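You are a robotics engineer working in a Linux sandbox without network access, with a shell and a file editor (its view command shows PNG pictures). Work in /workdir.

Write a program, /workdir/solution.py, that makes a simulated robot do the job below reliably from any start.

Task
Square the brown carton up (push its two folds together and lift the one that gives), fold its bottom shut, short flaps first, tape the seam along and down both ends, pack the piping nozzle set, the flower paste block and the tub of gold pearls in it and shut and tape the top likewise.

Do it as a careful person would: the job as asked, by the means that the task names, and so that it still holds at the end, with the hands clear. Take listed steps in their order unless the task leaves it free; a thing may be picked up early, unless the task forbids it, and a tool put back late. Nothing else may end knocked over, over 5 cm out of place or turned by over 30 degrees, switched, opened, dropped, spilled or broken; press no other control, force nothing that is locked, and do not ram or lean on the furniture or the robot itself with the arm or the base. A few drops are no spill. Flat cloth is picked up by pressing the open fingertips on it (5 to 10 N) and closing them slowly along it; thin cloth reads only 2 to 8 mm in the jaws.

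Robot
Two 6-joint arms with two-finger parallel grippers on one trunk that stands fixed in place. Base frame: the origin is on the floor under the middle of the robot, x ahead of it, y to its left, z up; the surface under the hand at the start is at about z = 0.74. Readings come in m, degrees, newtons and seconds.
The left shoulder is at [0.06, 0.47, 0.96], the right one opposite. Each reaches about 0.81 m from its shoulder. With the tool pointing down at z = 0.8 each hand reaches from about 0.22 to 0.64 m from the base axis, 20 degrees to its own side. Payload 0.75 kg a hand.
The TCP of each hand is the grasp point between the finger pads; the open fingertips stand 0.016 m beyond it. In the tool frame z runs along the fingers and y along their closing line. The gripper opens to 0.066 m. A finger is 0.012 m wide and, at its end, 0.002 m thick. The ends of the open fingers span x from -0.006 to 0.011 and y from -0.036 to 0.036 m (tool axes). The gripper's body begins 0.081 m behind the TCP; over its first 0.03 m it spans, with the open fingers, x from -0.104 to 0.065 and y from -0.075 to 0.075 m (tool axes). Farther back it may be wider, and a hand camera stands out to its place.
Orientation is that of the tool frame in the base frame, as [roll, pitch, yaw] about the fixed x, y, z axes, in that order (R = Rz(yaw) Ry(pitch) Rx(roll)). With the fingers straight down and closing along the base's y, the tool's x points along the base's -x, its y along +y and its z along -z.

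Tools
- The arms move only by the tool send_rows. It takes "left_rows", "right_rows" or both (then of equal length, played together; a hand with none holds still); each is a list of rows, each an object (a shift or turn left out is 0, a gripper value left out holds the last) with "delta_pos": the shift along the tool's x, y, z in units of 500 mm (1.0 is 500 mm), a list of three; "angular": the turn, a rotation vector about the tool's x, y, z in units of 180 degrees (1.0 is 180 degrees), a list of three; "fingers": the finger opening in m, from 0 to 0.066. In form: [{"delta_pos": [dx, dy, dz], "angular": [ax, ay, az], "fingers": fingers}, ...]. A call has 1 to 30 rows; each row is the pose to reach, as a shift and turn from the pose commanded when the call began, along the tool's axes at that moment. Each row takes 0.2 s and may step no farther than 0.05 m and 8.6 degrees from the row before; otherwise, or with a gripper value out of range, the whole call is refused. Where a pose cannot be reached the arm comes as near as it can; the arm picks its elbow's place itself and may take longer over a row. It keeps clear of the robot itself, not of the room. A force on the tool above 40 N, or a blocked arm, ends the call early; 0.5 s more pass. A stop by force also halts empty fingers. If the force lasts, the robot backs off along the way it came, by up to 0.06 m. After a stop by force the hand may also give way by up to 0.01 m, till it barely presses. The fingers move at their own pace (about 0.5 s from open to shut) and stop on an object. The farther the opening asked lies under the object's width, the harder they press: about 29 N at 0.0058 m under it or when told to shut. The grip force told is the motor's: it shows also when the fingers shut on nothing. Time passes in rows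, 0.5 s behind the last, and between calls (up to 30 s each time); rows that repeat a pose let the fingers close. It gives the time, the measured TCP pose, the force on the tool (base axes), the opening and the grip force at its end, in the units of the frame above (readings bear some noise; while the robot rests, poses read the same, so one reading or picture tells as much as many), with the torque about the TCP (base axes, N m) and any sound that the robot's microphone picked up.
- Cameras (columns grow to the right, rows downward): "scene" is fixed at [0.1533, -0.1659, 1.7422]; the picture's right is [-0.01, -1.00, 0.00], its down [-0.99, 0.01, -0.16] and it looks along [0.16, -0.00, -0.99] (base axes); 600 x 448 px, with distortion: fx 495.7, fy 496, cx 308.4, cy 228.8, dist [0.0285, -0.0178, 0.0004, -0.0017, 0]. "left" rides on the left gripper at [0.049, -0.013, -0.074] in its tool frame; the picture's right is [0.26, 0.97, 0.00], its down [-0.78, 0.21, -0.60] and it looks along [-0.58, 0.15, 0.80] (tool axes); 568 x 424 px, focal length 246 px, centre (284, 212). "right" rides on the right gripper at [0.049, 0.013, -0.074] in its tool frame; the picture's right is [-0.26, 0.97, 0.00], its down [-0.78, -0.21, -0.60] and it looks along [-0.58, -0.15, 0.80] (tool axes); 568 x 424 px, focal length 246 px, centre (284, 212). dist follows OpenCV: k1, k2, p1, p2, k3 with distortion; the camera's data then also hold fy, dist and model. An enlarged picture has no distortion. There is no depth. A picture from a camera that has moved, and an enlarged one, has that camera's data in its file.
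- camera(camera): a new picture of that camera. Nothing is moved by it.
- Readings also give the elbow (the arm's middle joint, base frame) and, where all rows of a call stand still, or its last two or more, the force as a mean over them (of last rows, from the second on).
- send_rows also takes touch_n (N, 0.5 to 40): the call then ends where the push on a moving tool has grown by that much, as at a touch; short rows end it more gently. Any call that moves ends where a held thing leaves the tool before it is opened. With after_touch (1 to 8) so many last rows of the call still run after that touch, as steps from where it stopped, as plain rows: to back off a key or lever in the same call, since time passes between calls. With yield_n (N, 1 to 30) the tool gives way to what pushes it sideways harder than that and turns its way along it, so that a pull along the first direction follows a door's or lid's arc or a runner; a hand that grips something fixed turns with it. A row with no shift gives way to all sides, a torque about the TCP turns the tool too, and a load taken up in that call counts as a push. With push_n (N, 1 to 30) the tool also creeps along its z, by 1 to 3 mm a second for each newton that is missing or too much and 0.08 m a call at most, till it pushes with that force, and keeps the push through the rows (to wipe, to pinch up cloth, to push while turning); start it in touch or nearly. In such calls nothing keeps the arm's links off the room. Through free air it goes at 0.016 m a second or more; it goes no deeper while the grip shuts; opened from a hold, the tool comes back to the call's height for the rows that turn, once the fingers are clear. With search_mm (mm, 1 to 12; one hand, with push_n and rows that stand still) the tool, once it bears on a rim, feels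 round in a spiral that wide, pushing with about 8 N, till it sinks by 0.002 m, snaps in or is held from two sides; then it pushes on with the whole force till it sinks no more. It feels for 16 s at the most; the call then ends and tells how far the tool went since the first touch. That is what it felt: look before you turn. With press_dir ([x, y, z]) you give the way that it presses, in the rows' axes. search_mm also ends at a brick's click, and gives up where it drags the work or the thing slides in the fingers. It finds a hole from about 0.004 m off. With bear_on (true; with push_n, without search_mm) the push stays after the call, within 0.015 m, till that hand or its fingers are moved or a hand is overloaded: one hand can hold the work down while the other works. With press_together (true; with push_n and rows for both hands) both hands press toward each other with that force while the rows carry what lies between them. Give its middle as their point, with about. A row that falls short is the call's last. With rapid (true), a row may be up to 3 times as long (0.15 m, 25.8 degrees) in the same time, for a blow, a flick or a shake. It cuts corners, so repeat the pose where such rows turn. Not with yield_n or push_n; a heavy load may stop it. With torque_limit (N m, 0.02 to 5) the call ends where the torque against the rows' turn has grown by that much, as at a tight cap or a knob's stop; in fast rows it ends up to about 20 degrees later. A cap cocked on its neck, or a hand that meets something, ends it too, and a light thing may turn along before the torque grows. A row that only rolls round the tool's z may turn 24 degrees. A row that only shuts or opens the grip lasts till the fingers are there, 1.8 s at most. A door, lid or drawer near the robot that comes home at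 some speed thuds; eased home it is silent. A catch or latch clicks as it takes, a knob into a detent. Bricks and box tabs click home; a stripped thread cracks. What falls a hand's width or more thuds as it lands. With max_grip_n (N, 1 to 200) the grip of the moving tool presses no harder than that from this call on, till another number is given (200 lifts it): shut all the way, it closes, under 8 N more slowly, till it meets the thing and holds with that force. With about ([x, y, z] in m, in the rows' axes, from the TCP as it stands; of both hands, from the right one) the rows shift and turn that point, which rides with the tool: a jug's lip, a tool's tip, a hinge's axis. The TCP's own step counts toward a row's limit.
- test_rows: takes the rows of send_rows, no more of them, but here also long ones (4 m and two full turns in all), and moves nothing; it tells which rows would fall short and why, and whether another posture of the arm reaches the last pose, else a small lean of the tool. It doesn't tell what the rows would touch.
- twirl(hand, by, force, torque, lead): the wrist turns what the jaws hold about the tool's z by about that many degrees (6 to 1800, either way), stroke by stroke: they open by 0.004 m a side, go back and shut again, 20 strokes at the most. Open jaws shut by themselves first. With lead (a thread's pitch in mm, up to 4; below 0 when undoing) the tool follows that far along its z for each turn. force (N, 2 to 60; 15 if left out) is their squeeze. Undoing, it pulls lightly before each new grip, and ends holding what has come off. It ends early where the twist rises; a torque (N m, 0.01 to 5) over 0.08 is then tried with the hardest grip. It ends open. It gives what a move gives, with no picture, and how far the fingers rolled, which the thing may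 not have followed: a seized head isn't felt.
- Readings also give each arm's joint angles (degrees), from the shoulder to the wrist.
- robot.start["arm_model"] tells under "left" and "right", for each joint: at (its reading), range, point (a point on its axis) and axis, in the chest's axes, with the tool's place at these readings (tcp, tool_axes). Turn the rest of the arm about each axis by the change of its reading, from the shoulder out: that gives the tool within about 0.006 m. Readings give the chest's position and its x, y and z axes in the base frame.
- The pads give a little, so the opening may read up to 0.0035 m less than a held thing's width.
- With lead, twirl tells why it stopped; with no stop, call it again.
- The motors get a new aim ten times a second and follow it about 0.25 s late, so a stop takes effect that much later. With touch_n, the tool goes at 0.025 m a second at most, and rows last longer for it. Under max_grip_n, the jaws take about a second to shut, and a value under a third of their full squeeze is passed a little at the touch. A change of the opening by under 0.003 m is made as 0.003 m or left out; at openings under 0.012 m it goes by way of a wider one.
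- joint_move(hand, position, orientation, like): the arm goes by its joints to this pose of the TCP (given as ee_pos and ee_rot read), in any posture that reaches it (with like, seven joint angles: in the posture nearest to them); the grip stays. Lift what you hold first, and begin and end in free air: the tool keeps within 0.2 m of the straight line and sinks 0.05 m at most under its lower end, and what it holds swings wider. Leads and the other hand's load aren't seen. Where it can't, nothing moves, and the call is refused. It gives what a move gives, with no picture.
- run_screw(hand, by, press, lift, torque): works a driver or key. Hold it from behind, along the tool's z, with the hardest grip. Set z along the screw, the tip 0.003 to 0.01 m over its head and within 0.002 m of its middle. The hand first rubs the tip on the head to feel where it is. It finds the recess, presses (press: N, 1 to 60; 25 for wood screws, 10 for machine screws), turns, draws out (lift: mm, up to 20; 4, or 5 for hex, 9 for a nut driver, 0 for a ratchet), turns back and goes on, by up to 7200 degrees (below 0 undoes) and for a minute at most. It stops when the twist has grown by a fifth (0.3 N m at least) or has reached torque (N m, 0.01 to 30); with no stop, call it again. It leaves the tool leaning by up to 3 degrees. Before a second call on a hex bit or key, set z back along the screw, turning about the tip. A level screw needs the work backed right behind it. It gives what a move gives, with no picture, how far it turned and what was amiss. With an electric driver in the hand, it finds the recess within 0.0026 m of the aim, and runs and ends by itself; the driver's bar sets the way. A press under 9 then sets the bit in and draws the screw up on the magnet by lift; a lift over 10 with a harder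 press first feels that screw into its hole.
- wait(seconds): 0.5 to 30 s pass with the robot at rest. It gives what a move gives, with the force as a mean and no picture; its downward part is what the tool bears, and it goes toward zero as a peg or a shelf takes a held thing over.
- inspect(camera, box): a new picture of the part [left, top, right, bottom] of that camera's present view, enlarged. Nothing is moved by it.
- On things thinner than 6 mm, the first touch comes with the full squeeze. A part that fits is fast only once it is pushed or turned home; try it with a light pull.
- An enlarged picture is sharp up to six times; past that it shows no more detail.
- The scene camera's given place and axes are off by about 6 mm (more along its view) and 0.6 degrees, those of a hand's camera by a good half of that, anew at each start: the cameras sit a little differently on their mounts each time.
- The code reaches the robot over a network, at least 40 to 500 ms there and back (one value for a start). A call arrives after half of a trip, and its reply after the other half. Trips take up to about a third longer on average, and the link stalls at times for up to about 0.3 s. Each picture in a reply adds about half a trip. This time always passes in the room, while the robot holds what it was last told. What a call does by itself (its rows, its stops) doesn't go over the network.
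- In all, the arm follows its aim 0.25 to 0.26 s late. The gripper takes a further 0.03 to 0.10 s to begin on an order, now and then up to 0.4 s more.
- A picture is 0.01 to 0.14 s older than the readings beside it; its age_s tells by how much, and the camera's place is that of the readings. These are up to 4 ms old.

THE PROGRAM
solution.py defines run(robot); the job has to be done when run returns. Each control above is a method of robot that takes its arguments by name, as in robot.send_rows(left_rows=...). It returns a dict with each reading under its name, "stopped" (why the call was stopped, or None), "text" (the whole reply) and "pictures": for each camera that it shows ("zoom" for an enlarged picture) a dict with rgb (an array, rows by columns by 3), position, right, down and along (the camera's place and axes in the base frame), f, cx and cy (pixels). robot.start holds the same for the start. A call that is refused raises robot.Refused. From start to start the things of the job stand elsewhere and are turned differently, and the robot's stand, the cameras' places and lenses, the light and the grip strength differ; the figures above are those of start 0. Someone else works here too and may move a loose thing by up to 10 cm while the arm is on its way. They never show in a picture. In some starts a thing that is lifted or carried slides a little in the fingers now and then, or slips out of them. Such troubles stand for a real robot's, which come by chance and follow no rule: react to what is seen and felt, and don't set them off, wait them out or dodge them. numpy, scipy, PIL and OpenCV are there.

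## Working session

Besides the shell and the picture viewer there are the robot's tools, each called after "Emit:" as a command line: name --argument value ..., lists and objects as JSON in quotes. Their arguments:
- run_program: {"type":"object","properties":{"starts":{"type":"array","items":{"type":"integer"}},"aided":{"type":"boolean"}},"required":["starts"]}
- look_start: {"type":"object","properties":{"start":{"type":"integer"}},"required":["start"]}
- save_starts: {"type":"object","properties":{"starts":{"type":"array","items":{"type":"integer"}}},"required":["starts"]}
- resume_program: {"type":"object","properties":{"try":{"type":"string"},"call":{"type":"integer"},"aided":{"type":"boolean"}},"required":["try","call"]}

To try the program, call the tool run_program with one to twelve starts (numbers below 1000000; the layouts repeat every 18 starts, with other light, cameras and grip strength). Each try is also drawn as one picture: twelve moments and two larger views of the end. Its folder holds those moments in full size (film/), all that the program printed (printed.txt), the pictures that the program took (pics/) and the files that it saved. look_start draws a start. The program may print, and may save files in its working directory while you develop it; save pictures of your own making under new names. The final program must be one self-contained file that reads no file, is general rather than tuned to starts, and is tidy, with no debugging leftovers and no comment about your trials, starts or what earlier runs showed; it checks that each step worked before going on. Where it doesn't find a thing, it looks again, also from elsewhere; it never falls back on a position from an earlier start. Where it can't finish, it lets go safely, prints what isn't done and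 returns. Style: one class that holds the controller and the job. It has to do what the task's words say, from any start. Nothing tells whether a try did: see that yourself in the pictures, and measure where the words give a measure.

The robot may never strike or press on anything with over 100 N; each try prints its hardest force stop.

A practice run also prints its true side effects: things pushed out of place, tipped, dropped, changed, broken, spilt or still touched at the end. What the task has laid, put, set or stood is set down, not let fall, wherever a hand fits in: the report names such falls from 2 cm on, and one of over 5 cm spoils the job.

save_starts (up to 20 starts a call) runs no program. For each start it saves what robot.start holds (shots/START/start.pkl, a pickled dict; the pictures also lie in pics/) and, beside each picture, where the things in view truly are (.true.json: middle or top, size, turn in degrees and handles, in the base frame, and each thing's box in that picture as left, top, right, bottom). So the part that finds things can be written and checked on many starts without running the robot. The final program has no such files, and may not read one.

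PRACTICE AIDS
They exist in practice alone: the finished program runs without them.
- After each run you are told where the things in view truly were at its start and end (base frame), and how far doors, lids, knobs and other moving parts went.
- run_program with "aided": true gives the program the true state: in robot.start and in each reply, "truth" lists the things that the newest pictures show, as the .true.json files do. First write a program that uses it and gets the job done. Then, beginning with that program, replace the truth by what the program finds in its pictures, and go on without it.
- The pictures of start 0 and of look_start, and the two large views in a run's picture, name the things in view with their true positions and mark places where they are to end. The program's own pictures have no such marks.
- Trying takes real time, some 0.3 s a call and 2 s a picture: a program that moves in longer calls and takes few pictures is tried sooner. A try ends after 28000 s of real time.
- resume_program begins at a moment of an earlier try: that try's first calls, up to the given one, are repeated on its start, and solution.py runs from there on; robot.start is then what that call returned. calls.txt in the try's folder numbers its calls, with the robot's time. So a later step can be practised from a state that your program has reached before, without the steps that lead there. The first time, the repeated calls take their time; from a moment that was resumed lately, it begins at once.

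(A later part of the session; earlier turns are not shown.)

```bash
cd /workdir && cat src/f_square.py tools/dev2.py x/all.py tools/mk2.py tools/e.sh tools/o.sh tools/tp.py
```

```text
    # ------------------------------------------------------------ squaring up

    def press_on_flat(self, hand, flat, spot, up=0.0, force=0.0):
        """Shut fingertips on a spot of the flat carton, leaning no more than the arm's reach asks."""
        u = heading(flat[2])
        point = vec(*flat[:2], TABLE + 0.008 + up) + spot[0] * u + spot[1] * np.cross(u, Z)
        way = outward(hand, point)
        tilt = np.degrees(np.arcsin(np.clip((np.linalg.norm(level(point - shoulder(hand))) - 0.5) / 0.22, 0, 0.67)))
        return tip_goal(point, leaning(-way, tilt, SIDE[hand] * np.cross(way, Z)), 0.0, -force * Z)

    def slide_flat(self, flat, target):
        """Draws the flat carton to the target under the fingertips; with one hand if the other cannot reach it."""
        spots = {}
        for h, along in (("left", 0.07), ("right", -0.18)):
            for across in (0, 0.045, -0.045, 0.09, -0.09):
                if h not in spots and all(workable(h, self.press_on_flat(h, x, (along, across)), reach=0.565) for x in (flat, target)):
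                    spots[h] = along, across
        if len(spots) < 2:
            spots, target = {"right": (-0.075, 0.0)}, np.r_[flat[:2] + 0.08 * unit(target[:2] - flat[:2]), flat[2]]

        def presses(x, up, force):
            return {h: self.press_on_flat(h, x, spot, up + level_of[h], force) for h, spot in spots.items()}

        level_of = dict.fromkeys(spots, 0.0)
        self.go(**presses(flat, 0.1, 0), by_joints=True)
        self.confirm(flat_shape, flat[:3])
        self.go(**presses(flat, 0.025, 0))
        level_of = {h: 0.01 - gone for h, gone in self.feel(-Z, 0.035, **presses(flat, 0.01, 0)).items()}
        start, end = (x[:2] - 0.075 * heading(x[2])[:2] for x in (flat, target))
        way = []
        for k in np.linspace(0, 1, 7):
            turn = flat[2] + (target[2] - flat[2]) * k * k
            way.append(presses(np.r_[start + (end - start) * min(1, 1.5 * k) + 0.075 * heading(turn)[:2], turn], 0, 6))
        self.go_through(way, step=0.012, turn=4)
        self.go_through([presses(target, 0.005, 0), presses(target, 0.1, 0)])

    def square(self, lying):
        """Pushes the two folds together, lifts the right one, and bends the tube on so that it springs back square."""
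        u, shear = heading(lying[2]), lying[3]
        v, left_fold = np.cross(u, Z), vec(*lying[:2], TABLE) + HALF_LENGTH * u

        def stop(push, gap=0.004, up=0.0, down=6.0):
            return tip_goal(left_fold + gap * u + up * Z, leaning(u, 42, -v), 0.0, -push * u - down * Z, TIP + 0.002 * Y)

        def lifter(angle, force=ZERO, gap=0.0, up=0.0):
            fold = left_fold + 2 * HALF_WIDTH * (sind(angle) * Z - cosd(angle) * u) - 2 * HALF_LENGTH * u
            up += np.interp(angle, (15, 70), (height - 2 * HALF_WIDTH * sind(2), -0.007))
            return tip_goal(fold - (CARD * sind(angle) + gap) * u + up * Z, leaning(-u, 13, -v), OPEN, force, TIP - OPEN / 2 * Y)

        def pushing(angle, push, down=3.0):
            diagonal = unit((HALF_LENGTH + HALF_WIDTH * cosd(angle)) * u - HALF_WIDTH * sind(angle) * Z)
            return {"left": stop(push, down=down), "right": lifter(angle, push * diagonal, up=floor)}

        def span():
            return np.linalg.norm(self.tip("left") - self.tip("right"))

        height = next(self.fold_heights)
        self.go(stop(0, 0.014, 0.1, 0), lifter(shear, gap=0.018, up=0.1), by_joints=True)
        self.go(stop(0, 0.014, 0.05, 0), lifter(shear, gap=0.018, up=0.04))
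        self.confirm(lambda x: lying_shape(np.r_[x, shear]), lying[:3])
        self.feel(-Z, 0.035, left=stop(0, 0.014, 0.01, 0), **({"right": lifter(2, gap=0.018)} if shear < 8 else {}))
        floor = self.tip("right")[2] - TABLE if shear < 8 else 0.0
        left_fold = level(left_fold + ((self.tip("left") - left_fold) @ u - 0.004) * u) + self.tip("left")[2] * Z
        floor += TABLE - left_fold[2]
        self.go(left=stop(0))
        raised = 0.0
        for gap in np.arange(0.028, -0.007, -0.0055):
            self.go(right=lifter(shear, gap=gap, up=floor + raised), step=0.006)
            raised += 0.8 * (self.want["right"].p[2] - raised - self.pose("right")[0][2])
            self.note_glide(raised, self.tip("right")[2] - left_fold[2] - floor)
        floor += raised
        if shear < 8:
            self.go(**pushing(shear, 6, 6), step=0.005, firm=True)
            flat = span()
            self.expect(flat > 0.356, "the finger slid over the fold")
            for push in (13, 19):
                self.go_through([pushing(6, 8, 5), pushing(7, push, 5), pushing(14, push), pushing(20, 9), pushing(35, 7)],
                                step=0.008, firm=True)
                self.show(push, flat)
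                if span() < flat - 0.009:
                    break
            else:
                self.go(**pushing(shear, 5), step=0.01)
                self.go(stop(0, 0.02, 0.005, 0), lifter(shear, gap=0.015))
                raise Setback("the fold did not give")
        self.go_through([pushing(angle, 4) for angle in np.linspace(max(45, shear + 8), 102, 7)], step=0.014, firm=True)
        self.go(right=lifter(104, u - 4 * Z), left=stop(0, down=0), step=0.01)
        self.go(left=[stop(0, 0.03, 0.03, 0), stop(0, 0.12, 0.16, 0)], step=0.02)
        self.go(right=[lifter(angle, 0.5 * u - 4 * Z) for angle in (112, 120, 128)] + [lifter(136, -6 * Z)], step=0.012)
        self.call("wait", seconds=12)
        self.go(right=[lifter(angle, gap=up / 2, up=up) for angle, up in ((125, 0.004), (110, 0.008), (95, 0.015), (85, 0.04), (85, 0.08))], step=0.015)

    def stand_up(self, lying, box):
        """Pinches the roof's near flap, lets the tube hang from it, and stands it on its far end."""
        u, shear = heading(lying[2]), lying[3]
        v = np.cross(u, Z)
        hinge = vec(*lying[:2], TABLE + 1.5 * CARD) + 2 * HALF_WIDTH * (sind(shear) * Z - cosd(shear) * u) - LONG_HINGE * v + 0.02 * u

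        def hand(point, u, slope, fingers=None):
            return Goal(point, axes((np.cross(u, Z) * sind(slope) - Z * cosd(slope)) * cosd(22) - u * sind(22), u), fingers)

        self.go(left=hand(hinge - 0.11 * v + 0.05 * Z, u, 50, OPEN), by_joints=True)
        self.confirm(lambda x: lying_shape(np.r_[x, shear]), lying[:3])
        self.go(left=[hand(hinge - 0.1 * v + 0.012 * Z, u, 50), hand(hinge - 0.05 * v + 0.004 * Z, u, 50)], step=0.015)
        self.go(left=hand(hinge + 0.055 * (Z * cosd(55) - v * sind(55)), u, 55, 0.0), step=0.008, rest=3)
        self.check_pinch("left")
        down = box.on_flap(BACK, 0, 0.055, 0.02)
        self.go(left=[hand(vec(max(0.31, hinge[0]), hinge[1], 1.0), u, 38), hand(vec(max(0.345, hinge[0] + 0.03), hinge[1], 1.05), u, 20),
                      hand(down + 0.06 * Z, box.u, -8)], step=0.018, turn=5)
        self.go(left=[hand(down + 0.02 * Z, box.u, -8), hand(down - 0.002 * Z, box.u, -4)], step=0.01)
        self.check_pinch("left")
        self.let_go("left")

    def square_up(self):
        """Brings the flat carton within easy reach, opens it, and stands it with its bottom end up."""
        self.rest(*HANDS)
        target = vec(max(0.325, self.depth() - 0.273), max(-0.04, self.places[GUN][1] + 0.37), 90)
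        if self.box is not None:
            box, share = fit_carton(self.look("scene", self.box.centre, 0.22), self.box)
            if share > 0.75:
                self.box = box
                return
        self.tube = self.find_tube(self.tube)
        for _ in range(3):
            if self.tube[3] > 8 or (np.abs(self.tube[:3] - target) < (0.025, 0.025, 8)).all():
                break
            self.slide_flat(self.tube[:3], target)
            self.rest(*HANDS)
            self.tube = np.r_[self.find_flat()[0], 2]
        if self.tube[3] < 78:
            self.square(self.tube)
            self.rest(*HANDS)
            self.tube = self.find_tube(self.tube)
            self.expect(self.tube[3] > 72, "the carton does not stay open")
        self.mark("tube")
        self.box = self.spot("bottom")
        self.stand_up(self.tube, self.box)
        self.view_carton("left")

import pickle, sys
np.set_printoptions(precision=4,suppress=True,linewidth=220)
def mm(a): return np.round(np.asarray(a)*1e3).astype(int)
import builtins
_OUT=[]
def print(*a,end='\n',**k):
    _OUT.append(' '.join(map(str,a))+end)
    if Dev.last and Dev.last.dry: builtins.print(*a,end=end)
class Dev(CartonJob):
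    last=None
    def __init__(s,robot,state=None):
        Dev.last=s
        s.truth={}; s.seen=[]; s.n=0; s.log=[]; s.dry=robot.__class__.__name__=='F'
        super().__init__(robot)
        if state: s.__dict__.update({k:v for k,v in state.items() if k not in('dry',)}); s.want={h:Goal(*g) for h,g in s.want.items()}; s.revive()
        s.eat(robot.start)
    def revive(s):
        for k,v in list(s.__dict__.items()):
            if isinstance(v,dict) and '__nt' in v: s.__dict__[k]=globals()[v['__nt']](*v['v'])
    def eat(s,r):
        for t in r.get('truth',[]) or []: s.truth[t['name'].replace('brown carton ','')]=t
        if r.get('pictures'): s.seen=[t['name'].replace('brown carton ','') for t in r.get('truth',[]) or []]
    def call(s,name,**kw):
        r=super().call(name,**kw); s.n+=1; s.eat(r)
        if 'left_ee_pos' in r and name not in('camera','inspect'):
            s.log.append((s.n,name,dict(s.sent),{k:v for k,v in r.items() if k not in('pictures','text','truth')},{h:tuple(g) for h,g in s.want.items()},{h:d.copy() for h,d in s.drag.items()}))
            if name=='joint_move' and s.n>2: print('tie',kw['hand'][0],end=' ')
            extra=[l for l in r['text'].split('\n') if l and not l.startswith(('stops so far','stopped','clock','left_','right_','chest','left joints allow','right joints allow'))]
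            if extra: print('!'+' '.join(extra).replace('heard: ','')[:110],end=' ')
            if r['stopped']: print('  STOP',s.n,r['stopped'][11:70])
        elif name in('camera','inspect'): s.log.append((s.n,name,kw,r.get('truth'),{k:v for k,v in s.now.items() if k not in('pictures','text','truth')}))
        return r
    def mark(s,name):
        name='%d%s'%(s.stage,name)
        d={k:({'__nt':type(v).__name__,'v':tuple(v)} if hasattr(v,'_fields') else v) for k,v in s.__dict__.items() if k not in('robot','now','log','scene')}; d['scene']={'__nt':'View','v':tuple(s.scene._replace(rgb=np.zeros(s.scene.rgb.shape[:2]+(0,),np.uint8)))}; d['want']={h:tuple(g) for h,g in s.want.items()}
        pickle.dump(d,open(f'state_{name}.pkl','wb')); print('MARK',name,s.n,'t%.0f'%s.now['clock']); s.dump()
    def dump(s): pickle.dump(s.log,open('log.pkl','wb')); open('out.txt','w').write(''.join(_OUT))
    def rep(s,*hs):
        for h in hs:
            p,R=s.pose(h); g=s.want[h]
            print(f"{s.n} {h[0].upper()} p{mm(p)} e{mm(p-g.p)} a{np.round(np.degrees(R@turn_between(g.R,R)))} F{np.round(s.now[h+'_contact_force']).astype(int)} o{s.opening(h)*1e3:.1f} q{np.round(np.degrees(s.joints(h))).astype(int)}")
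    def note(s,what,*hs):
        if s.verbose: print(s.n,what,*[f"{h[0].upper()}e{mm(s.pose(h)[0]-s.want[h].p)}o{s.opening(h)*1e3:.0f}" for h in hs])
    verbose=True; gunshots=((30,5.5,0),(24,2,8),(-22,1.5,8),(-55,-5.5,0),(-45,-4.5,0)); stage=0
    def show(s,w,span):
        if s.dry or not s.truth: return
        s.pic(); t=s.truth.get('brown carton',{'centre':[0,0,0]}); print(s.n,w,'sh',s.shear(),'t',t.get('tilt'),'y',t.get('yaw'),'c',mm(t['centre']),s.flapstr(),'d',mm(span-np.linalg.norm(s.tip('left')-s.tip('right'))) if span else '',*[f"{h[0].upper()}e{mm(s.pose(h)[0]-s.want[h].p)}" for h in HANDS])
    def trace(s,angle,r,d,lead):
        if s.verbose: print(f'{angle:.0f}/r{r*1e3:.0f}/d{d*1e3:.0f}/l{np.linalg.norm(lead)*1e3:.0f}',end=' ')
    def tcarton(s,guess):
        C,u,a,w,th=s.boxf(); u=unit(level(u)); return Carton(C,u*np.sign(u@guess.u),guess.flaps,th)
    def find_carton(s,guess):
        if s.dry: return guess
        b=CartonJob.find_carton(s,guess)
        try: t=s.tcarton(guess); print(s.n,'box',mm(b.centre[:2]),'g%.0f'%(bearing(b.u)-90),'err',mm(b.centre-t.centre),'%.1f'%wrap(bearing(b.u)-bearing(t.u)),'sh%.0f/%.0f'%(b.shear,t.shear),np.round(b.flaps).astype(int),'s%.2f'%s.share,s.flapstr())
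        except Exception as e: print(s.n,'box',mm(b.centre[:2]),'no truth')
        return b
    def find_tube(s,guess):
        if s.dry: return np.r_[guess[:3],87 if s.squared else 2]
        x=CartonJob.find_tube(s,guess)
        try: e=np.round((x-np.r_[s.tflat(),s.shear()])*[1e3,1e3,1,1])
        except Exception: e='?'
        print(s.n,'tube',np.round(x*[1e3,1e3,1,1]),'err',e,'s%.2f'%s.share); return x
    squared=False
    def square(s,l): CartonJob.square(s,l); s.squared=True
    def slide_flat(s,f,t): CartonJob.slide_flat(s,f,t); s.slid=t
    def find_flat(s): return (s.slid,None) if s.dry else CartonJob.find_flat(s)
    def calibrate(s):
        if s.dry: return s.tflat()
        f=CartonJob.calibrate(s)
        try: print(s.n,'cal',np.round((f-s.tflat())*[1e3,1e3,1]))
        except Exception: pass
        return f
    def tplace(s,n):
        t=s.truth[{GUN:'red tape gun',LEAFLET:'carton leaflet'}.get(n,n)]; c=vec(*t['centre'])
        c=c+{GUN:spin(Z,t['yaw'])@vec(.0365,.0105,0),LEAFLET:-0.0965*heading(t['yaw']+90)}.get(n,ZERO); return np.r_[c[:2],t['yaw']]
    def seek(s,n):
        if s.dry: s.places[n]=s.tplace(n)
        else: CartonJob.seek(s,n)
    def hover(s,h,n,above):
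        if not s.dry: return CartonJob.hover(s,h,n,above)
        s.go(**{h:above(s.places[n])},by_joints=True); return s.places[n]
    def confirm(s,*a):
        if not s.dry: CartonJob.confirm(s,*a)
    def gauge_gun(s,held,upright=False): return held if s.dry else CartonJob.gauge_gun(s,held,upright)
    def note_found(s,w,n,p,q):
        try: e=p-s.tplace(n); e[2]=0 if n==TUB else wrap(e[2],180); e=np.round(e*[1e3,1e3,1]).astype(int)
        except Exception: e='?'
        print(s.n,w,n[:4],e,'%.1f'%q)
    def note_confirm(s,d,a,b): print(s.n,'conf',np.round(d*[1e3,1e3,1]).astype(int),'%.2f %.2f'%(a,b))
    def note_tape(s,h,a,b): print(s.n,'tape',h[0],np.round(np.nan_to_num(a,nan=-.1)*10).astype(int),np.round(np.nan_to_num(b,nan=-.1)*10).astype(int))
    def note_glide(s,a,b): print('%.1f/%.1f'%(a*1e3,b*1e3),end=' ')
    def feel(s,way,reach,**g):
        if s.dry: s.go(**{h:shifted(x,0.012*way) for h,x in g.items()}); return {h:0.012 for h in g}
        r=CartonJob.feel(s,way,reach,**g); print(s.n,'felt',*[mm(x) for x in r.values()],end=' '); return r
    def note_span(s,d): print(s.n,'span',mm(d))
    def note_gun(s,a,b,q): print(s.n,'held',np.round(np.degrees(turn_between(a[1],b[1]))),mm(a[1].T@(b[0]+b[1]@ROLLER-a[0]-a[1]@ROLLER)),'%.1f'%q)
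    def tgunpose(s,R0):
        t=s.truth['red tape gun']; c=vec(*t['centre']); h=vec(*t['handles'][0])
        def res(w):
            Rg=Rotation.from_rotvec(w).as_matrix()@R0; x=Rg[:,0]; a=np.radians(t['yaw'])
            return np.r_[(c+Rg@vec(-0.094,-0.017,0)-h)/0.0005,(np.degrees(np.arccos(Rg[2,2]))-t['tilt'])/0.4,(x[0]*np.sin(a)-x[1]*np.cos(a))/0.008,w/0.08]
        w=least_squares(res,np.zeros(3)).x; Rg=Rotation.from_rotvec(w).as_matrix()@R0; return c+Rg@vec(.0365,.0105,0),Rg,w
    gk=None
    def gunshow(s,w,box,seat):
        if s.dry: return
        w=tuple(w)+(0,0)[len(w)-3:]; p,R=s.pose('right'); M=np.array([box.u,box.v,Z]); rd=mm(M@(p+R@seat[0]-box.centre)); key=(round(w[2]),w[3],w[4])
        if key!=s.gk: print('\n',s.n,'T%d/%g/%g'%key,end=' ')
        print('%d,%d>%d,%d,%d'%(*mm(w[:2]),*rd)+('o%.1f'%(s.opening('right')*1e3) if key[1] else ''),end=' ')
        new=key!=s.gk; s.gk=key
        if not s.truth or not new or key not in s.gunshots: return
        s.pic(); s.pic('right') if 'red tape gun' not in s.seen else 0; c,Rg,w=s.tgunpose(R@seat[1])
        try: t=s.tcarton(box); tc=mm(M@(t.centre-box.centre)),round(wrap(bearing(t.u)-bearing(box.u)))
        except Exception: t,tc=box,''
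        print('TRUE',mm(np.array([t.u,t.v,Z])@(c+Rg@ROLLER-t.centre)),'th%.0f'%np.degrees(np.arctan2(Rg[:,0]@box.u,-Rg[2,0])),'dw',np.round(np.degrees(Rg.T@w)).astype(int),'box',*tc,end=' ')
    def flapstr(s):
        return ' '.join(''.join(w[0] for w in k.split()[:2]).upper()+'%.0f'%s.truth[k]['now'] for k in sorted(s.seen) if 'flap' in k and abs(s.truth[k]['now'])>2.5)
    def opening(s,h):
        o=CartonJob.opening(s,h); f=s.want[h].force
        return 0.0218+(0.0022 if f@s.box.u<-4 else 0.0012 if f@s.box.u>4 else 0) if s.dry and h=='right' and s.load[h][0]>3 else o
    def expect(s,*a):
        if not s.dry: CartonJob.expect(s,*a)
    def pose(s,h):
        if not(getattr(s,'dry',0) and hasattr(s,'want') and 'trim' in s.__dict__): return CartonJob.pose(s,h)
        g=s.want[h]
        if h=='right' and s.load[h][0]>3:
            M=np.array([s.box.u,s.box.v,Z]); x=M@(g.p+g.R@g.at-s.box.centre); d=vec(.1205,.087,.0665)-np.abs(x)
            if d.min()>0 and x[2]>-0.03: k=0 if d[0]<d[2] else 2; return g.p+M[k]*np.sign(x[k])*d[k],g.R
        return g.p,g.R
    def tflat(s):
        if s.dry and 'brown carton' not in s.truth:
            t=s.truth['inside']; u=heading(t['yaw']+180); return np.r_[(vec(*t['top'])+0.045*np.cross(u,Z))[:2],bearing(u)]
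        t=s.truth['brown carton']; return np.r_[t['centre'][:2],wrap(t['yaw']+180)]
    def shear(s):
        T=s.truth; return next((T[k]['now'] if k!='back wall' else 180-T[k]['now'] for k in('left wall','right wall','back wall') if k in s.seen),-1)
    def pic(s,cam='scene',box=None):
        if box is None: return s.call('camera',camera=cam)['pictures'][cam]
        return s.call('inspect',camera=cam,box=[int(b) for b in box])['pictures']['zoom']
    def zoom(s,p,half=0.2):
        if not hasattr(s,'cam0'): s.cam0={k:v for k,v in (s.robot.start.get('pictures',{}).get('scene') or s.pic()).items() if k!='rgb'}
        c=s.cam0; d=np.array(p)-c['position']; z=d@c['along']; u=c['f']*(d@c['right'])/z+c['cx']; v=c['f']*(d@c['down'])/z+c['cy']; w=c['f']*half/z
        return s.pic('scene',[max(0,u-w*4/3),max(0,v-w),min(599,u+w*4/3),min(447,v+w)])
    def tr(s,items=False):
        o=[]
        for k in s.seen:
            t=s.truth[k]
            if 'now' in t and (abs(t['now'])<0.5 or k in('back wall','right wall') and 'left wall' in s.seen): continue
            if 'now' in t: o.append(''.join(w[0] for w in k.split()).upper().rstrip('F')+f"={t['now']:.0f}" if 'flap' in k else f"{k[0].upper()}W={t['now']:.0f}")
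            elif k in('brown carton','red tape gun') or items and k in ITEMN: o.append(f"{k[-3:]}{mm(t['centre'])}y{t['yaw']:.0f}t{t['tilt']:.0f}")
        print('   T',' '.join(sorted(o)))
    def boxf(s):
        T={k:s.truth[k] for k in s.seen}
        a=-unit(sum(vec(*T[k]['axis']) for k in T if k.endswith('wall')))
        u=unit(sum(g*vec(*T[k]['axis']) for k,g in(('front bottom flap',1),('back bottom flap',-1),('front top flap',-1),('back top flap',1)) if k in T))
        u=unit(u-a*(u@a)); w=np.cross(a,u)
        th=T['left wall']['now'] if 'left wall' in T else T['right wall']['now'] if 'right wall' in T else 180-T['back wall']['now']
        return vec(*T['brown carton']['centre'])+0.00175*w+0.075*(-cosd(th)*u+sind(th)*w),u,a,w,th
    def tbox(s,guess):
        s.pic(); s.tr()
        if s.dry: return guess
        C,u=s.boxf()[:2]; u=unit(level(u)); return Carton(C,u*np.sign(u@guess.u))
    def job(s,first=None,last=99):
        for k,(what,step) in enumerate(s.steps()):
            if k<(s.stage if first is None else first) or k>last: continue
            s.stage=k; step(); s.stage=k+1; s.mark('')
ITEMN=('piping nozzle set','flower paste block','tub of gold pearls')
def U(g): return heading(g+90)
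def run(robot):
    b=Dev(robot,STATE); b.job(); b.rest(*HANDS)
import sys,base64,glob
# mk2.py exp.py [state.pkl]
src=''.join(open(f).read() for f in sorted(glob.glob('/workdir/src/[a-y]_*.py')))+open('/workdir/tools/dev2.py').read()
st='None'
if len(sys.argv)>2: st='pickle.loads(__import__("base64").b64decode(%r))'%base64.b64encode(open(sys.argv[2],'rb').read())
src+='\nSTATE='+st+'\n'+open(sys.argv[1]).read()
src+='''
_run=run
def run(robot):
    try: _run(robot)
    except Exception as e:
        if robot.__class__.__name__=='F': raise
        import traceback; print('FAIL',repr(e)[:150],[f'{f.name}:{f.lineno}' for f in traceback.extract_tb(e.__traceback__)[2:]][-5:]); builtins.print(_OUT[-1])
    finally:
        if Dev.last: Dev.last.dump()
'''
open('/workdir/solution.py','w').write(src)
#!/bin/bash
# e.sh run : only marks, setbacks, stops
for r in "$@"; do echo -n "$r: "; tr '\n' '|' < /workdir/runs/$r/out.txt | grep -oE "MARK [0-9][a-z]* [0-9]+|STOP [0-9]+ [^|]*|[a-z_]+: [^|]*|!thud|FAIL[^|]*" | sed 's/MARK /M/; s/the force on the tool passed its limit/force/; s/stopped in row [0-9]* //; s/(the readings.*//' | cut -c1-80 | tr '\n' '|'; echo; done
#!/bin/bash
# o.sh run [from_regex] [to_regex] : compact out.txt
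f=/workdir/runs/$1/out.txt
sed -n "/${2:-.}/,/${3:-NEVERMATCH}/p" $f | tr '\n' '|' | sed 's/  */ /g; s/\[ /[/g; s/ \]/]/g; s/| /|/g; s/\. / /g; s/\.\]/]/g' | fold -w 4000; echo
import re,sys
for r in sys.argv[1:]:
    s=open(f'/workdir/runs/{r}/out.txt').read(); s=re.sub(r' +',' ',s).replace('[ ','[')
    print(r,re.findall(r'cal (\[.*?\])',s),re.findall(r'hover tape (\[.*?\])',s)[:2])
    for m in re.finditer(r'T(-?\d+)/\S+ \S+>(-?\d+),(-?\d+),(-?\d+)\S* TRUE \[(.*?)\] th\S+ dw \[(.*?)\] box \[(.*?)\] (-?\d+)|tape ([lr]) (\[.*?\] \[.*?\])|(tape_seam: .{25})',s):
        if m.group(1):
            t=list(map(int,m.group(5).split())); b=list(map(int,m.group(7).split())); rd=[int(m.group(k)) for k in(2,3,4)]
            if m.group(1)=='30': print('\n ',end='')
            print(f'T{m.group(1)} {t[0]},{t[1]},{t[2]} e{t[0]-rd[0]},{t[1]-rd[1]},{t[2]-rd[2]} y{m.group(8)}',end=' | ')
        elif m.group(9): print('\n   ',m.group(9),m.group(10),end='')
        else: print('\n   ',m.group(11),end='')
    print()
```

```bash
cd /workdir && cat src/b_vision.py src/b_x_match.py
```

```text
# ---------------------------------------------------------------- pictures

# A picture with its camera: place, axes (right, down, along as columns) and lens.
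View = namedtuple("View", "rgb p R f centre dist")


def view_of(picture):
    return View(np.asarray(picture["rgb"]), vec(*picture["position"]),
                np.column_stack([picture[k] for k in ("right", "down", "along")]).astype(float),
                vec(picture["f"], picture.get("fy", picture["f"])), vec(picture["cx"], picture["cy"]),
                vec(*picture.get("dist", np.zeros(5))))


def project(view, points):
    """Pixels (column, row) of points in the base frame."""
    local = (np.asarray(points) - view.p) @ view.R
    depth = np.maximum(local[..., 2], 0.01)
    x, y = local[..., 0] / depth, local[..., 1] / depth
    k1, k2, p1, p2, k3 = view.dist
    r = np.minimum(x * x + y * y, 2.5)
    gain = 1 + r * (k1 + r * (k2 + r * k3))
    bent = np.stack([x * gain + 2 * p1 * x * y + p2 * (r + 2 * x * x), y * gain + p1 * (r + 2 * y * y) + 2 * p2 * x * y], -1)
    return bent * view.f + view.centre - 0.5


def sample(image, pixels):
    """Image values at pixels (n, m, 2); nan outside the picture."""
    pixels = np.asarray(pixels, np.float32)
    return cv2.remap(image, pixels[..., 0], pixels[..., 1], cv2.INTER_LINEAR,
                     borderMode=cv2.BORDER_CONSTANT, borderValue=(np.nan,) * 4)


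def silhouette(view, solids, grow=1):
    """Mask of convex solids, each given by its corners."""
    mask = np.zeros((view.rgb.shape[0] * grow, view.rgb.shape[1] * grow), np.uint8)
    for corners in solids:
        pixels = np.clip((project(view, corners) + 0.5) * grow - 0.5, -9000, 9000)
        cv2.fillConvexPoly(mask, cv2.convexHull(np.round(pixels * 8).astype(np.int32)), 1, shift=3)
    return mask


def blanked(view, solids):
    """The view with these solids painted black."""
    return view._replace(rgb=view.rgb * (1 - silhouette(view, solids))[..., None])


def past_base(view):
    """The view with the robot's base painted black."""
    rows, columns = np.indices(view.rgb.shape[:2])
    rays = np.dstack([(np.dstack([columns, rows]) - view.centre) / view.f, np.ones_like(rows)]) @ view.R.T
    dx, dz = BASE_EDGE + 0.005 - view.p[::2]
    return view._replace(rgb=view.rgb * (rays[..., 0] * dz < rays[..., 2] * dx)[..., None])


CUBE = np.array([[i, j, k] for i in (0, 1) for j in (0, 1) for k in (0, 1)], float)
CUBE_EDGES = [(i, j) for i in range(8) for j in range(i) if np.abs(CUBE[i] - CUBE[j]).sum() == 1]


def block(corner, a, b, c):
    """The eight corners of a block with these three edges."""
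    return corner + CUBE @ np.array([a, b, c])


def arm_solids(hand, q):
    """Hulls round the gripper, the wrist and the two links of an arm."""
    p, R, points, _ = forward(hand, q)
    ball = (CUBE - 0.5) * 0.085
    return [p + (BODY * vec(1.08, 1.08, 1)) @ R.T] + [np.vstack([a + ball, b + ball]) for a, b in (
        (p - 0.12 * R[:, 2], points[3]), (points[3], points[2]), (points[2], points[1]))]


def outline(view, blocks, spacing=0.008):
    """Points on the blocks' joint outline: each as weights of the corners, and the outward normal in the picture."""
    corners = np.vstack(blocks)
    weights, ends = [], []
    for n, solid in enumerate(blocks):
        for i, j in CUBE_EDGES:
            count = int(np.linalg.norm(solid[i] - solid[j]) / spacing)
            for t in (np.arange(count) + 0.5) / max(count, 1):
                row = np.zeros(len(corners))
                row[[8 * n + i, 8 * n + j]] = 1 - t, t
                weights.append(row)
                ends.append(unit(solid[j] - solid[i]))
    weights = np.array(weights)
    points = weights @ corners
    pixels = project(view, points)
    along = project(view, points + 0.001 * np.array(ends)) - pixels
    normals = along[:, ::-1] * [1, -1] / (np.linalg.norm(along, axis=1, keepdims=True) + 1e-9)
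    mask = silhouette(view, blocks, 3).astype(np.float32)
    reach = np.array([-4, -0.8, 0.8, 4])[None, :, None]
    inside = sample(mask, (pixels[:, None] + reach * normals[:, None] + 0.5) * 3 - 0.5)
    outward = inside[:, :2].mean(1) - inside[:, 2:].mean(1)
    keep = np.abs(np.nan_to_num(outward)) > 0.85
    return weights[keep], normals[keep] * np.sign(outward[keep])[:, None]


def tints(view):
    """Lightness, warmth (red against blue) and greenness of each pixel."""
    rgb = cv2.GaussianBlur(view.rgb.astype(np.float32), (0, 0), 0.7) + 3
    return rgb.mean(2), np.log(rgb[..., 0] / rgb[..., 2]), np.log(rgb[..., 1] ** 2 / (rgb[..., 0] * rgb[..., 2]))


def card_map(view, expected):
    """+1 where the picture shows brown card, -1 where it shows the grey table, 0 for anything else, nan if blanked."""
    light, warm, green = tints(view)
    light = light / np.percentile(light, 75)
    near = cv2.dilate(expected, np.ones((81, 81), np.uint8)) > 0
    grey = np.percentile(warm[(light > 0.35) & near], 15) if ((light > 0.35) & near).any() else 0
    seed = (expected > 0) & (light > 0.1) & (warm > grey + 0.15)
    if seed.sum() < 50:
        return np.zeros_like(light)
    card = min(np.median(warm[seed]), grey + 0.5)
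    score = np.clip((warm - (card + grey) / 2) / (0.35 * (card - grey)), -1, 1)
    gaudy = (light > 0.45) & ((warm > card + 1.3 * (card - grey)) | (np.abs(green - np.median(green[near])) > 0.3))
    score[gaudy | ((light < 0.3) & (score < 1))] = 0
    return np.where(view.rgb.any(2), score, np.nan).astype(np.float32)


def find_edges(score, pixels, normals, reach, window=4):
    """How far along each normal the card really ends; nan where no clear edge is seen."""
    steps = np.arange(-reach - window, reach + window + 0.25, 0.5)
    profile = np.nan_to_num(sample(score, pixels[:, None] + steps[None, :, None] * normals[:, None]))
    total = np.c_[np.zeros(len(profile)), np.cumsum(profile, 1)]
    n = 2 * window
    inner, outer = (total[:, n:-n] - total[:, :-2 * n]) / n, (total[:, 2 * n:] - total[:, n:-n]) / n
    places = steps[n - 1:-n] + 0.25
    best = np.argmax(inner - outer - 0.2 * np.abs(places) / reach, 1)
    rows = np.arange(len(best))
    a, b = inner[rows, best], outer[rows, best]
    return np.where((a > 0.5) & (b < -0.4), places[best] + (a + b) * window / 2 * 0.5, np.nan)


def fit_outline(view, shape, guess, spread, reaches, slack=1.5):
    """Fits the parameters of shape(parameters), a list of blocks, to the edge of the card in the picture.
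    Returns them, the matched edge points, and the share of the visible outline that was confirmed."""
    x = np.array(guess, float)
    score = card_map(view, silhouette(view, shape(x)))
    for reach in reaches:
        blocks = shape(x)
        weights, normals = outline(view, blocks)
        pixels = project(view, weights @ np.vstack(blocks))
        off = find_edges(score, pixels, normals, reach) if len(pixels) else np.zeros(0)
        found = np.isfinite(off)
        if found.sum() < 12:
            return x, None, 0.0
        match = weights[found], pixels[found] + off[found, None] * normals[found], normals[found]
        x = least_squares(lambda x: np.r_[edge_errors(view, shape(x), match), (x - guess) / spread], x,
                          loss="soft_l1", f_scale=max(0.4, reach / 8), x_scale=spread, max_nfev=12).x
    return x, match, np.sum(np.abs(edge_errors(view, shape(x), match)) < slack) / max(40, np.isfinite(sample(score, pixels[None])).sum())


def edge_errors(view, blocks, match):
    weights, targets, normals = match
    return ((project(view, weights @ np.vstack(blocks)) - targets) * normals).sum(1)


GRID = 0.004
GROUND = np.stack(np.meshgrid(np.arange(0.06, 0.98, GRID), np.arange(-0.84, 0.66, GRID), [0.0], indexing="ij"), -1)[:, :, 0]


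def from_above(view, image, height):
    """An image laid out on the level at this height: rows along x, columns along y; nan where unseen."""
    points = GROUND + height * Z
    ahead = (points - view.p) @ view.R[:, 2] > 0.03
    return np.where(ahead, sample(image, project(view, points)), np.nan)


def colours(view):
    """Lightness, warmth and greenness of each pixel, against those of the grey table."""
    light, warm, green = tints(view)
    light = light / np.percentile(light, 75)
    lit = light > 0.35
    plain = lit & (np.hypot(warm - np.percentile(warm[lit], 35), green - np.median(green[lit])) < 0.12)
    return light, np.where(light > 0.04, warm - np.median(warm[plain]), 0), np.where(light > 0.04, green - np.median(green[plain]), 0)


def best_rectangle(view, height, length, width, turns):
    """Where a brown rectangle of this size lies on that level: its middle and the direction of its length."""
    score = np.nan_to_num(from_above(view, card_score(view), height))
    offsets = np.stack(np.meshgrid(*[np.arange(-62, 63) * GRID] * 2, [0.0], indexing="ij"), -1)[:, :, 0]
    results = []
    for turn in turns:
        beyond = np.maximum(np.abs(offsets @ heading(turn)) - length / 2, np.abs(offsets @ heading(turn + 90)) - width / 2)
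        template = np.where(beyond < 0, 1, np.where(beyond < 0.02, -1, 0)).astype(np.float32)
        response = cv2.filter2D(score.astype(np.float32), -1, template, borderType=cv2.BORDER_CONSTANT)
        results.append((response.max(), turn, GROUND[np.unravel_index(response.argmax(), response.shape)]))
    _, turn, middle = max(results, key=lambda r: r[0])
    return middle, turn


def card_score(view):
    """+1 for brown card, -1 for other lit things, 0 for dark ones."""
    light, warm, green = colours(view)
    card = np.where(light > 0.4, (warm > 0.17) & (warm < 0.95) & (np.abs(green) < 0.2), warm > 0.25)
    return np.where(card | (light > 0.3), 2.0 * card - 1, 0).astype(np.float32)


def rough_place(view, shape, guess, turns, within=0.13):
    """Shifts and turns shape(x, y, bearing, ...) till its silhouette covers the card in the picture best."""
    small = view._replace(rgb=view.rgb[::4, ::4], f=view.f / 4, centre=view.centre / 4)
    score = cv2.resize(card_score(view), small.rgb.shape[1::-1], interpolation=cv2.INTER_AREA)
    middle = np.vstack(shape(guess)).mean(0)
    gain = (project(small, middle + 0.01 * np.array([X, Y])) - project(small, middle)).T / 0.01
    reach = int(within * np.abs(gain).max())
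    padded, results = np.pad(score, reach), []
    for turn in turns:
        x = np.r_[guess[:2], guess[2] + turn, guess[3:]]
        mask = silhouette(small, shape(x))
        response = cv2.matchTemplate(padded, 2.0 * mask.astype(np.float32) - cv2.dilate(mask, np.ones((9, 9), np.uint8)), cv2.TM_CCORR)
        row, column = np.unravel_index(response.argmax(), response.shape)
        x[:2] += np.linalg.solve(gain, vec(column, row) - reach)
        results.append((response.max(), x))
    return max(results, key=lambda r: r[0])[1]


def fit_carton(view, guess):
    """The standing carton that fits the picture best, and the share of its outline that was confirmed."""
    def carton(x):
        return Carton(vec(x[0], x[1], guess.centre[2]), heading(x[2]), tuple(x[4:]), x[3])

    def shape(x):
        return carton(x).blocks()

    start = rough_place(view, shape, np.r_[guess.centre[:2], bearing(guess.u), guess.shear, guess.flaps], range(-24, 25, 6))
    x, _, share = fit_outline(view, shape, start, vec(0.02, 0.02, 5, 2, 1, 1, 1, 1), (20, 10, 5, 3), 2.5)
    return carton(x), share


def tape_contrast(view, points, across):
    """For each point on the seam's line, how much the colour there differs from that of the card beside it."""
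    def warmth(offsets):
        return np.median(sample(tints(view)[1].astype(np.float32), project(view, points[:, None] + np.multiply.outer(offsets, across))), 1)

    sides = [warmth(side * np.linspace(0.04, 0.06, 7)) for side in (-1, 1)]
    return np.min([np.abs(warmth(np.linspace(-0.012, 0.012, 9)) - side) for side in sides], 0)

# ---------------------------------------------------------------- the look of the things

# In a thing's own axes: its edges (points, each with the direction across it), and its patches
# (paint, weight, and points, each with the direction from which it counts); the first patch has to be there.
Pattern = namedtuple("Pattern", "edges patches")


def line(a, b, count=8):
    """Points along a level edge, each with the direction to its right."""
    points = np.linspace(a, b, 2 * count + 1)[1::2]
    return np.stack([points, np.tile(unit(np.cross(np.subtract(b, a), Z)), (count, 1))], 1)


def ring(centre, radius, count=24):
    across = np.array([heading(a) for a in np.linspace(0, 360, count, endpoint=False)])
    return np.stack([centre + radius * across, across], 1)


def on_top(points):
    return np.stack([points, np.tile(Z, (len(points), 1))], 1)


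def spots(xs, ys, z):
    return on_top(np.array(list(product(xs, ys, [z]))))


def behind(rim, gap):
    """Points outside a top's rim; they count where the thing's own side does not show."""
    return np.stack([rim[:, 0] + gap * rim[:, 1], -rim[:, 1]], 1)


def packet_pattern(name, paint):
    """A packet with a white label under a coloured band."""
    x, y, z = vec(*ITEMS[name][:3]) * (0.5, 0.5, 1)
    corners, along = [(-x, -y, z), (x, -y, z), (x, y, z), (-x, y, z)], np.linspace(-0.036, 0.036, 7)
    rim = np.vstack([line(corners[k - 1], corners[k]) for k in range(4)])
    return Pattern(np.vstack([rim, line((-x, 0.0133, z), (x, 0.0133, z))]), [
        (paint, 1.0, spots(along, (0.017, 0.022), z)), (paint, -1.0, spots(along, (-0.017, -0.005, 0.008), z)),
        (paint, -2.0, behind(rim[::2], 0.005)), ("print", 0.8, spots(along[2:5] * 1.3, (-0.005, 0.006), z)),
        ("white", 0.3, spots(along[[0, 1, 5, 6]], (-0.02, 0.008), z))])


def leaflet_pattern():
    """Brown drawings on a white board that leans back; from the middle of its foot."""
    sides = [line((k, 0, 0), (k, 0.305, 0), 12) for k in (-0.21, 0.21)] + [line((-0.21, k, 0), (0.21, k, 0), 16) for k in (0.004, 0.305)]
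    drawings = np.vstack([spots((x - 0.03, x, x + 0.03), (y - 0.01, y + 0.01), 0) for x, y in (
        (-0.145, 0.192), (-0.05, 0.192), (0.155, 0.235), (-0.05, 0.085), (0.052, 0.07), (0.155, 0.055), (0.155, 0.08))])
    margins, lean = spots(np.linspace(-0.09, 0.19, 10), (0.018, 0.125), 0), spin(X, 90 - LEAFLET_LEAN).T
    return Pattern(np.vstack(sides) @ lean, [("brown", 1.0, drawings @ lean), ("brown", -1.0, margins @ lean), ("white", 0.3, margins @ lean)])


def gun_pattern():
    """From the foot of the roll's axis: the orange roll round its red hub, the roller and the red handle."""
    top, (x, y, z) = 0.055 * Z, HANDLE_TOP + (GUN_LEVEL - TABLE) * Z
    sides = [line((x - 0.06, y + k, z), (x + 0.06, y + k, z), 16) for k in (-0.011, 0.011)]
    roll, handle = on_top(ring(top, 0.046, 16)[:, 0]), np.linspace(x - 0.058, x + 0.058, 10)
    return Pattern(np.vstack([ring(top, 0.054), ring(top, 0.0375), ring(ROLLER + top, 0.012, 12)] + sides), [
        ("red", 0.4, on_top(ring(top, 0.026, 12)[:, 0])), ("gold", 0.3, roll), ("red", -0.3, roll), ("red", 0.6, spots(handle, (y,), z)),
        ("red", -0.6, behind(np.vstack([sides[0], line((x + 0.06, y + 0.011, z), (x - 0.06, y + 0.011, z), 16)])[::2], 0.005))])


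LID = ring(0.064 * Z, 0.0235)
PATTERNS = {NOZZLES: packet_pattern(NOZZLES, "blue"), PASTE: packet_pattern(PASTE, "pink"), GUN: gun_pattern(), LEAFLET: leaflet_pattern(),
            TUB: Pattern(LID, [("gold", 0.7, on_top(ring(0.064 * Z, 0.015, 12)[:, 0])), ("gold", -1.5, behind(LID, 0.005)),
                               ("gold", 1.5, ring(0.056 * Z, 0.0235))])}
SURE = {NOZZLES: 1.5, PASTE: 1.5, TUB: 1.3, GUN: 1.4, LEAFLET: 1.25}   # the likeness from which a thing counts as found

# Where to seek a thing: the hand on its side, bounds of x and y, its bearings, and sights for that hand's camera.
WHERE = {name: ("left", (0.17, -0.12), (0.74, 0.5), range(0, 360, 15),
                [(vec(x, y, TABLE), 0, 25, 160, 0.3) for x, y in ((0.45, 0.3), (0.5, 0.12), (0.32, 0.1), (0.3, 0.32), (0.6, 0.28))])
         for name in ITEMS}
WHERE[GUN] = ("right", (0.25, -0.72), (0.68, -0.2), range(-50, 71, 10),
              [(vec(x, y, TABLE), 0, 25, 160, 0.36) for x, y in ((0.42, -0.48), (0.42, -0.34), (0.45, -0.6))])
WHERE[LEAFLET] = ("right", (0.42, -0.42), (0.82, 0.1), range(-110, -69, 5),
                  [(vec(0.64, y, TABLE + 0.11), 0, 60, 160, 0.42) for y in (-0.15, -0.28, -0.02)])


def paints(view, distance):
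    """For each paint, how surely each pixel shows it; and the channels in which edges are sought."""
    def ramp(value, low, high):
        return np.clip((value - low) / (high - low), 0, 1)

    light, warm, green = colours(view)
    lit, stroke = ramp(light, 0.1, 0.3), max(1.0, 0.002 * view.f[0] / distance)
    thin = cv2.morphologyEx(np.log(light), cv2.MORPH_BLACKHAT, np.ones((2 * int(1.5 * stroke + 0.5) + 1,) * 2, np.uint8))
    maps = {"blue": ramp(-warm, 0.1, 0.35) * lit,
            "pink": ramp(-green, 0.06, 0.2) * ramp(warm, -0.15, -0.05) * ramp(-warm, -0.55, -0.35) * lit,
            "gold": ramp(warm, 0.05, 0.45) * ramp(green - 0.1 * warm, -0.05, 0.08) * lit,
            "red": ramp(warm, 0.15, 0.4) * ramp(-green, 0.1, 0.3),
            "print": ramp(cv2.GaussianBlur(np.minimum(thin, 0.3), (0, 0), stroke), 0.02, 0.07) * ramp(-np.hypot(warm, green), -0.25, -0.1) * lit,
            "brown": ramp(warm, 0.05, 0.17),
            "dark": ramp(-light, -0.6, -0.3),
            "white": ramp(light, 0.6, 1.0) * ramp(-np.hypot(warm, green), -0.25, -0.1),
            "edge": np.dstack([np.log(light + 0.15), warm * lit, 0.7 * green * lit])}
    hidden = cv2.dilate((~view.rgb.any(2)).astype(np.uint8), np.ones((5, 5), np.uint8)) > 0
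    for image in maps.values():
        image[hidden] = np.nan
    return {name: image.astype(np.float32) for name, image in maps.items()}


def likeness(view, maps, pattern, places, turns, width=None):
    """How well the pattern agrees with the picture at each of these poses; with edges of this width, if any."""
    def values(image, points):
        pixels = project(view, places[:, None] + points @ turns.transpose(0, 2, 1))
        return np.concatenate([sample(image, pixels[k:k + 30000]) for k in range(0, len(pixels), 30000)])

    parts, camera = [], np.einsum("kij,ki->kj", turns, view.p - places)
    for paint, weight, patch in pattern.patches:
        counts = camera @ patch[:, 1].T > (patch[:, 0] * patch[:, 1]).sum(1)
        parts.append((counts * np.nan_to_num(weight * values(maps[paint], patch[:, 0]), nan=min(0, 0.2 * weight))).mean(1))
    if width:
        points, across = pattern.edges[:, 0], pattern.edges[:, 1] * width
        step = np.linalg.norm(values(maps["edge"], points + across) - values(maps["edge"], points - across), axis=2)
        parts.append(1.5 * np.nan_to_num(step / (step + 0.2), nan=0.3).mean(1))
    return sum(parts) * np.minimum(1, 0.55 + parts[0] / pattern.patches[0][1])


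def climb(score, x, spread, rounds=12):
    """Seeks the best parameters near x; score(parameters, coarseness) rates many at once."""
    dice, cloud = np.random.default_rng(0), np.diag(np.square(spread))
    for coarseness in np.geomspace(1, 0.25, rounds):
        tried = dice.multivariate_normal(x, cloud, 60 * len(x))
        best = tried[np.argsort(-score(tried, coarseness))[:10 * len(x)]]
        x, cloud = best.mean(0), 0.3 * cloud + 0.7 * (best - x).T @ (best - x) / len(best)
    return x, score(x[None], 0.25)[0]


def find_pattern(view, name, low, high, turns=range(0, 360, 15), floor=TABLE):
    """Where a thing lies between these bounds of x and y: (x, y, bearing), and how like it that looks."""
    maps, pattern = paints(view, view.p[2] - TABLE), PATTERNS[name]
    grain = 0.012 if name == LEAFLET else 0.006

    def score(x, coarseness=None):
        turns = Rotation.from_rotvec(np.radians(x[:, 2:]) * Z).as_matrix()
        return likeness(view, maps, pattern, np.c_[x[:, :2], np.full(len(x), floor)], turns, coarseness and 0.7 * grain * coarseness)

    grid = np.array(list(product(np.arange(low[0], high[0], grain), np.arange(low[1], high[1], grain), [0] if name == TUB else turns)))
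    rough, found = score(grid), []
    for _ in range(4):
        x = grid[rough.argmax()]
        found.append(climb(score, x, vec(0.7 * grain, 0.7 * grain, 5)))
        rough[(np.abs(grid - x) < (2.5 * grain, 2.5 * grain, 25)).all(1)] = -9
    return max(found, key=lambda f: f[1])


def held_pattern():
    """What the hand's camera sees of the gun in the jaws: the near side of the roll, and the handle."""
    top, (x, y, z) = 0.026 * Z, HANDLE_TOP
    rim, hub, foot = (ring(*r, 72) for r in ((top, 0.054), (top, 0.0375), (top - 0.05 * Z, 0.054)))
    left, right = line((x + 0.06, y + 0.0102, z - 0.001), (x, y + 0.0102, z - 0.001), 16), line((x, y - 0.011, z - 0.004), (x + 0.06, y - 0.011, z - 0.004), 16)
    end = line((x + 0.0645, y - 0.007, z - 0.0015), (x + 0.0645, y + 0.007, z - 0.0015), 6)
    face, core = on_top(ring(top, 0.046, 72)[31:48, 0]), on_top(ring(top, 0.033, 72)[34:45, 0])
    return Pattern(np.vstack([rim[30:48], hub[32:46], foot[30:40], left, right, end]), [
        ("red", 0.5, spots(np.linspace(x, x + 0.061, 10), (y - 0.007, y + 0.007), z)), ("red", 0.3, core), ("red", -0.3, face), ("gold", 0.3, face),
        ("red", 0.3, spots((x + 0.062,), (y - 0.005, y, y + 0.005), z)), ("red", -0.4, spots((x + 0.069, x + 0.073), (y - 0.005, y, y + 0.005), z))])


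def upright_pattern():
    """The gun nose down, seen edge-on from its front: handle, roll, the run of tape, roller and side plate."""
    def strip(points, zs, way):
        return np.array([(point + z * Z, way) for point in points for z in zs])

    front, roll = heading(235), [0.054 * heading(a) for a in range(240, 316, 10)]
    run, roller = np.linspace((0.075, -0.035, 0), ROLLER, 6), [ROLLER + 0.012 * heading(a) for a in (265, 285)]
    handle, across = np.linspace((-0.18, -0.0385, 0), (-0.125, -0.0385, 0), 6), (-0.016, -0.005, 0.007, 0.018)
    ends = [strip([centre + radius * heading(325)], across, heading(325)) for centre, radius in ((ZERO, 0.054), (ROLLER, 0.012))]
    return Pattern(np.vstack([strip([*roll, *run, *roller], (-0.024, 0.026), Z), strip(run, (-0.03,), Z), strip(handle, (-0.016, 0.018), Z), *ends]), [
        ("gold", 0.6, strip(roll[2:], across, front)), ("gold", 0.3, strip(roller, across, front)), ("gold", -0.3, strip(roll[2:], (0.032,), front)),
        ("red", 0.5, strip(handle, (-0.011, 0.013), front)), ("red", -0.4, strip(handle, (-0.021, 0.024), front)),
        ("dark", 0.4, strip(run, (-0.027,), front)), ("dark", -0.3, strip(run[1:], (-0.019, 0.02), front))])


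def fit_held(view, pattern, place, R, spread):
    """The pose of the gun in the jaws and how like it that looks; spread: how far it may be turned and shifted."""
    maps = paints(view, np.linalg.norm(place - view.p))

    def poses(x):
        turns = R @ Rotation.from_rotvec(x[:, :3]).as_matrix()
        return place + (GUN_GRIP + x[:, 3:]) @ R.T - turns @ GUN_GRIP, turns

    def score(x, coarseness):
        return likeness(view, maps, pattern, *poses(x), 0.004 * coarseness ** 1.3) - 0.01 * np.square(x / spread).sum(1)

    seeds = np.random.default_rng(0).normal(0, 1.2 * spread, (3000, 6))
    x, quality = max((climb(score, seed, 0.5 * spread, 16) for seed in seeds[np.argsort(-score(seeds, 1))[:4]]), key=lambda found: found[1])
    return *(a[0] for a in poses(x[None])), quality
```

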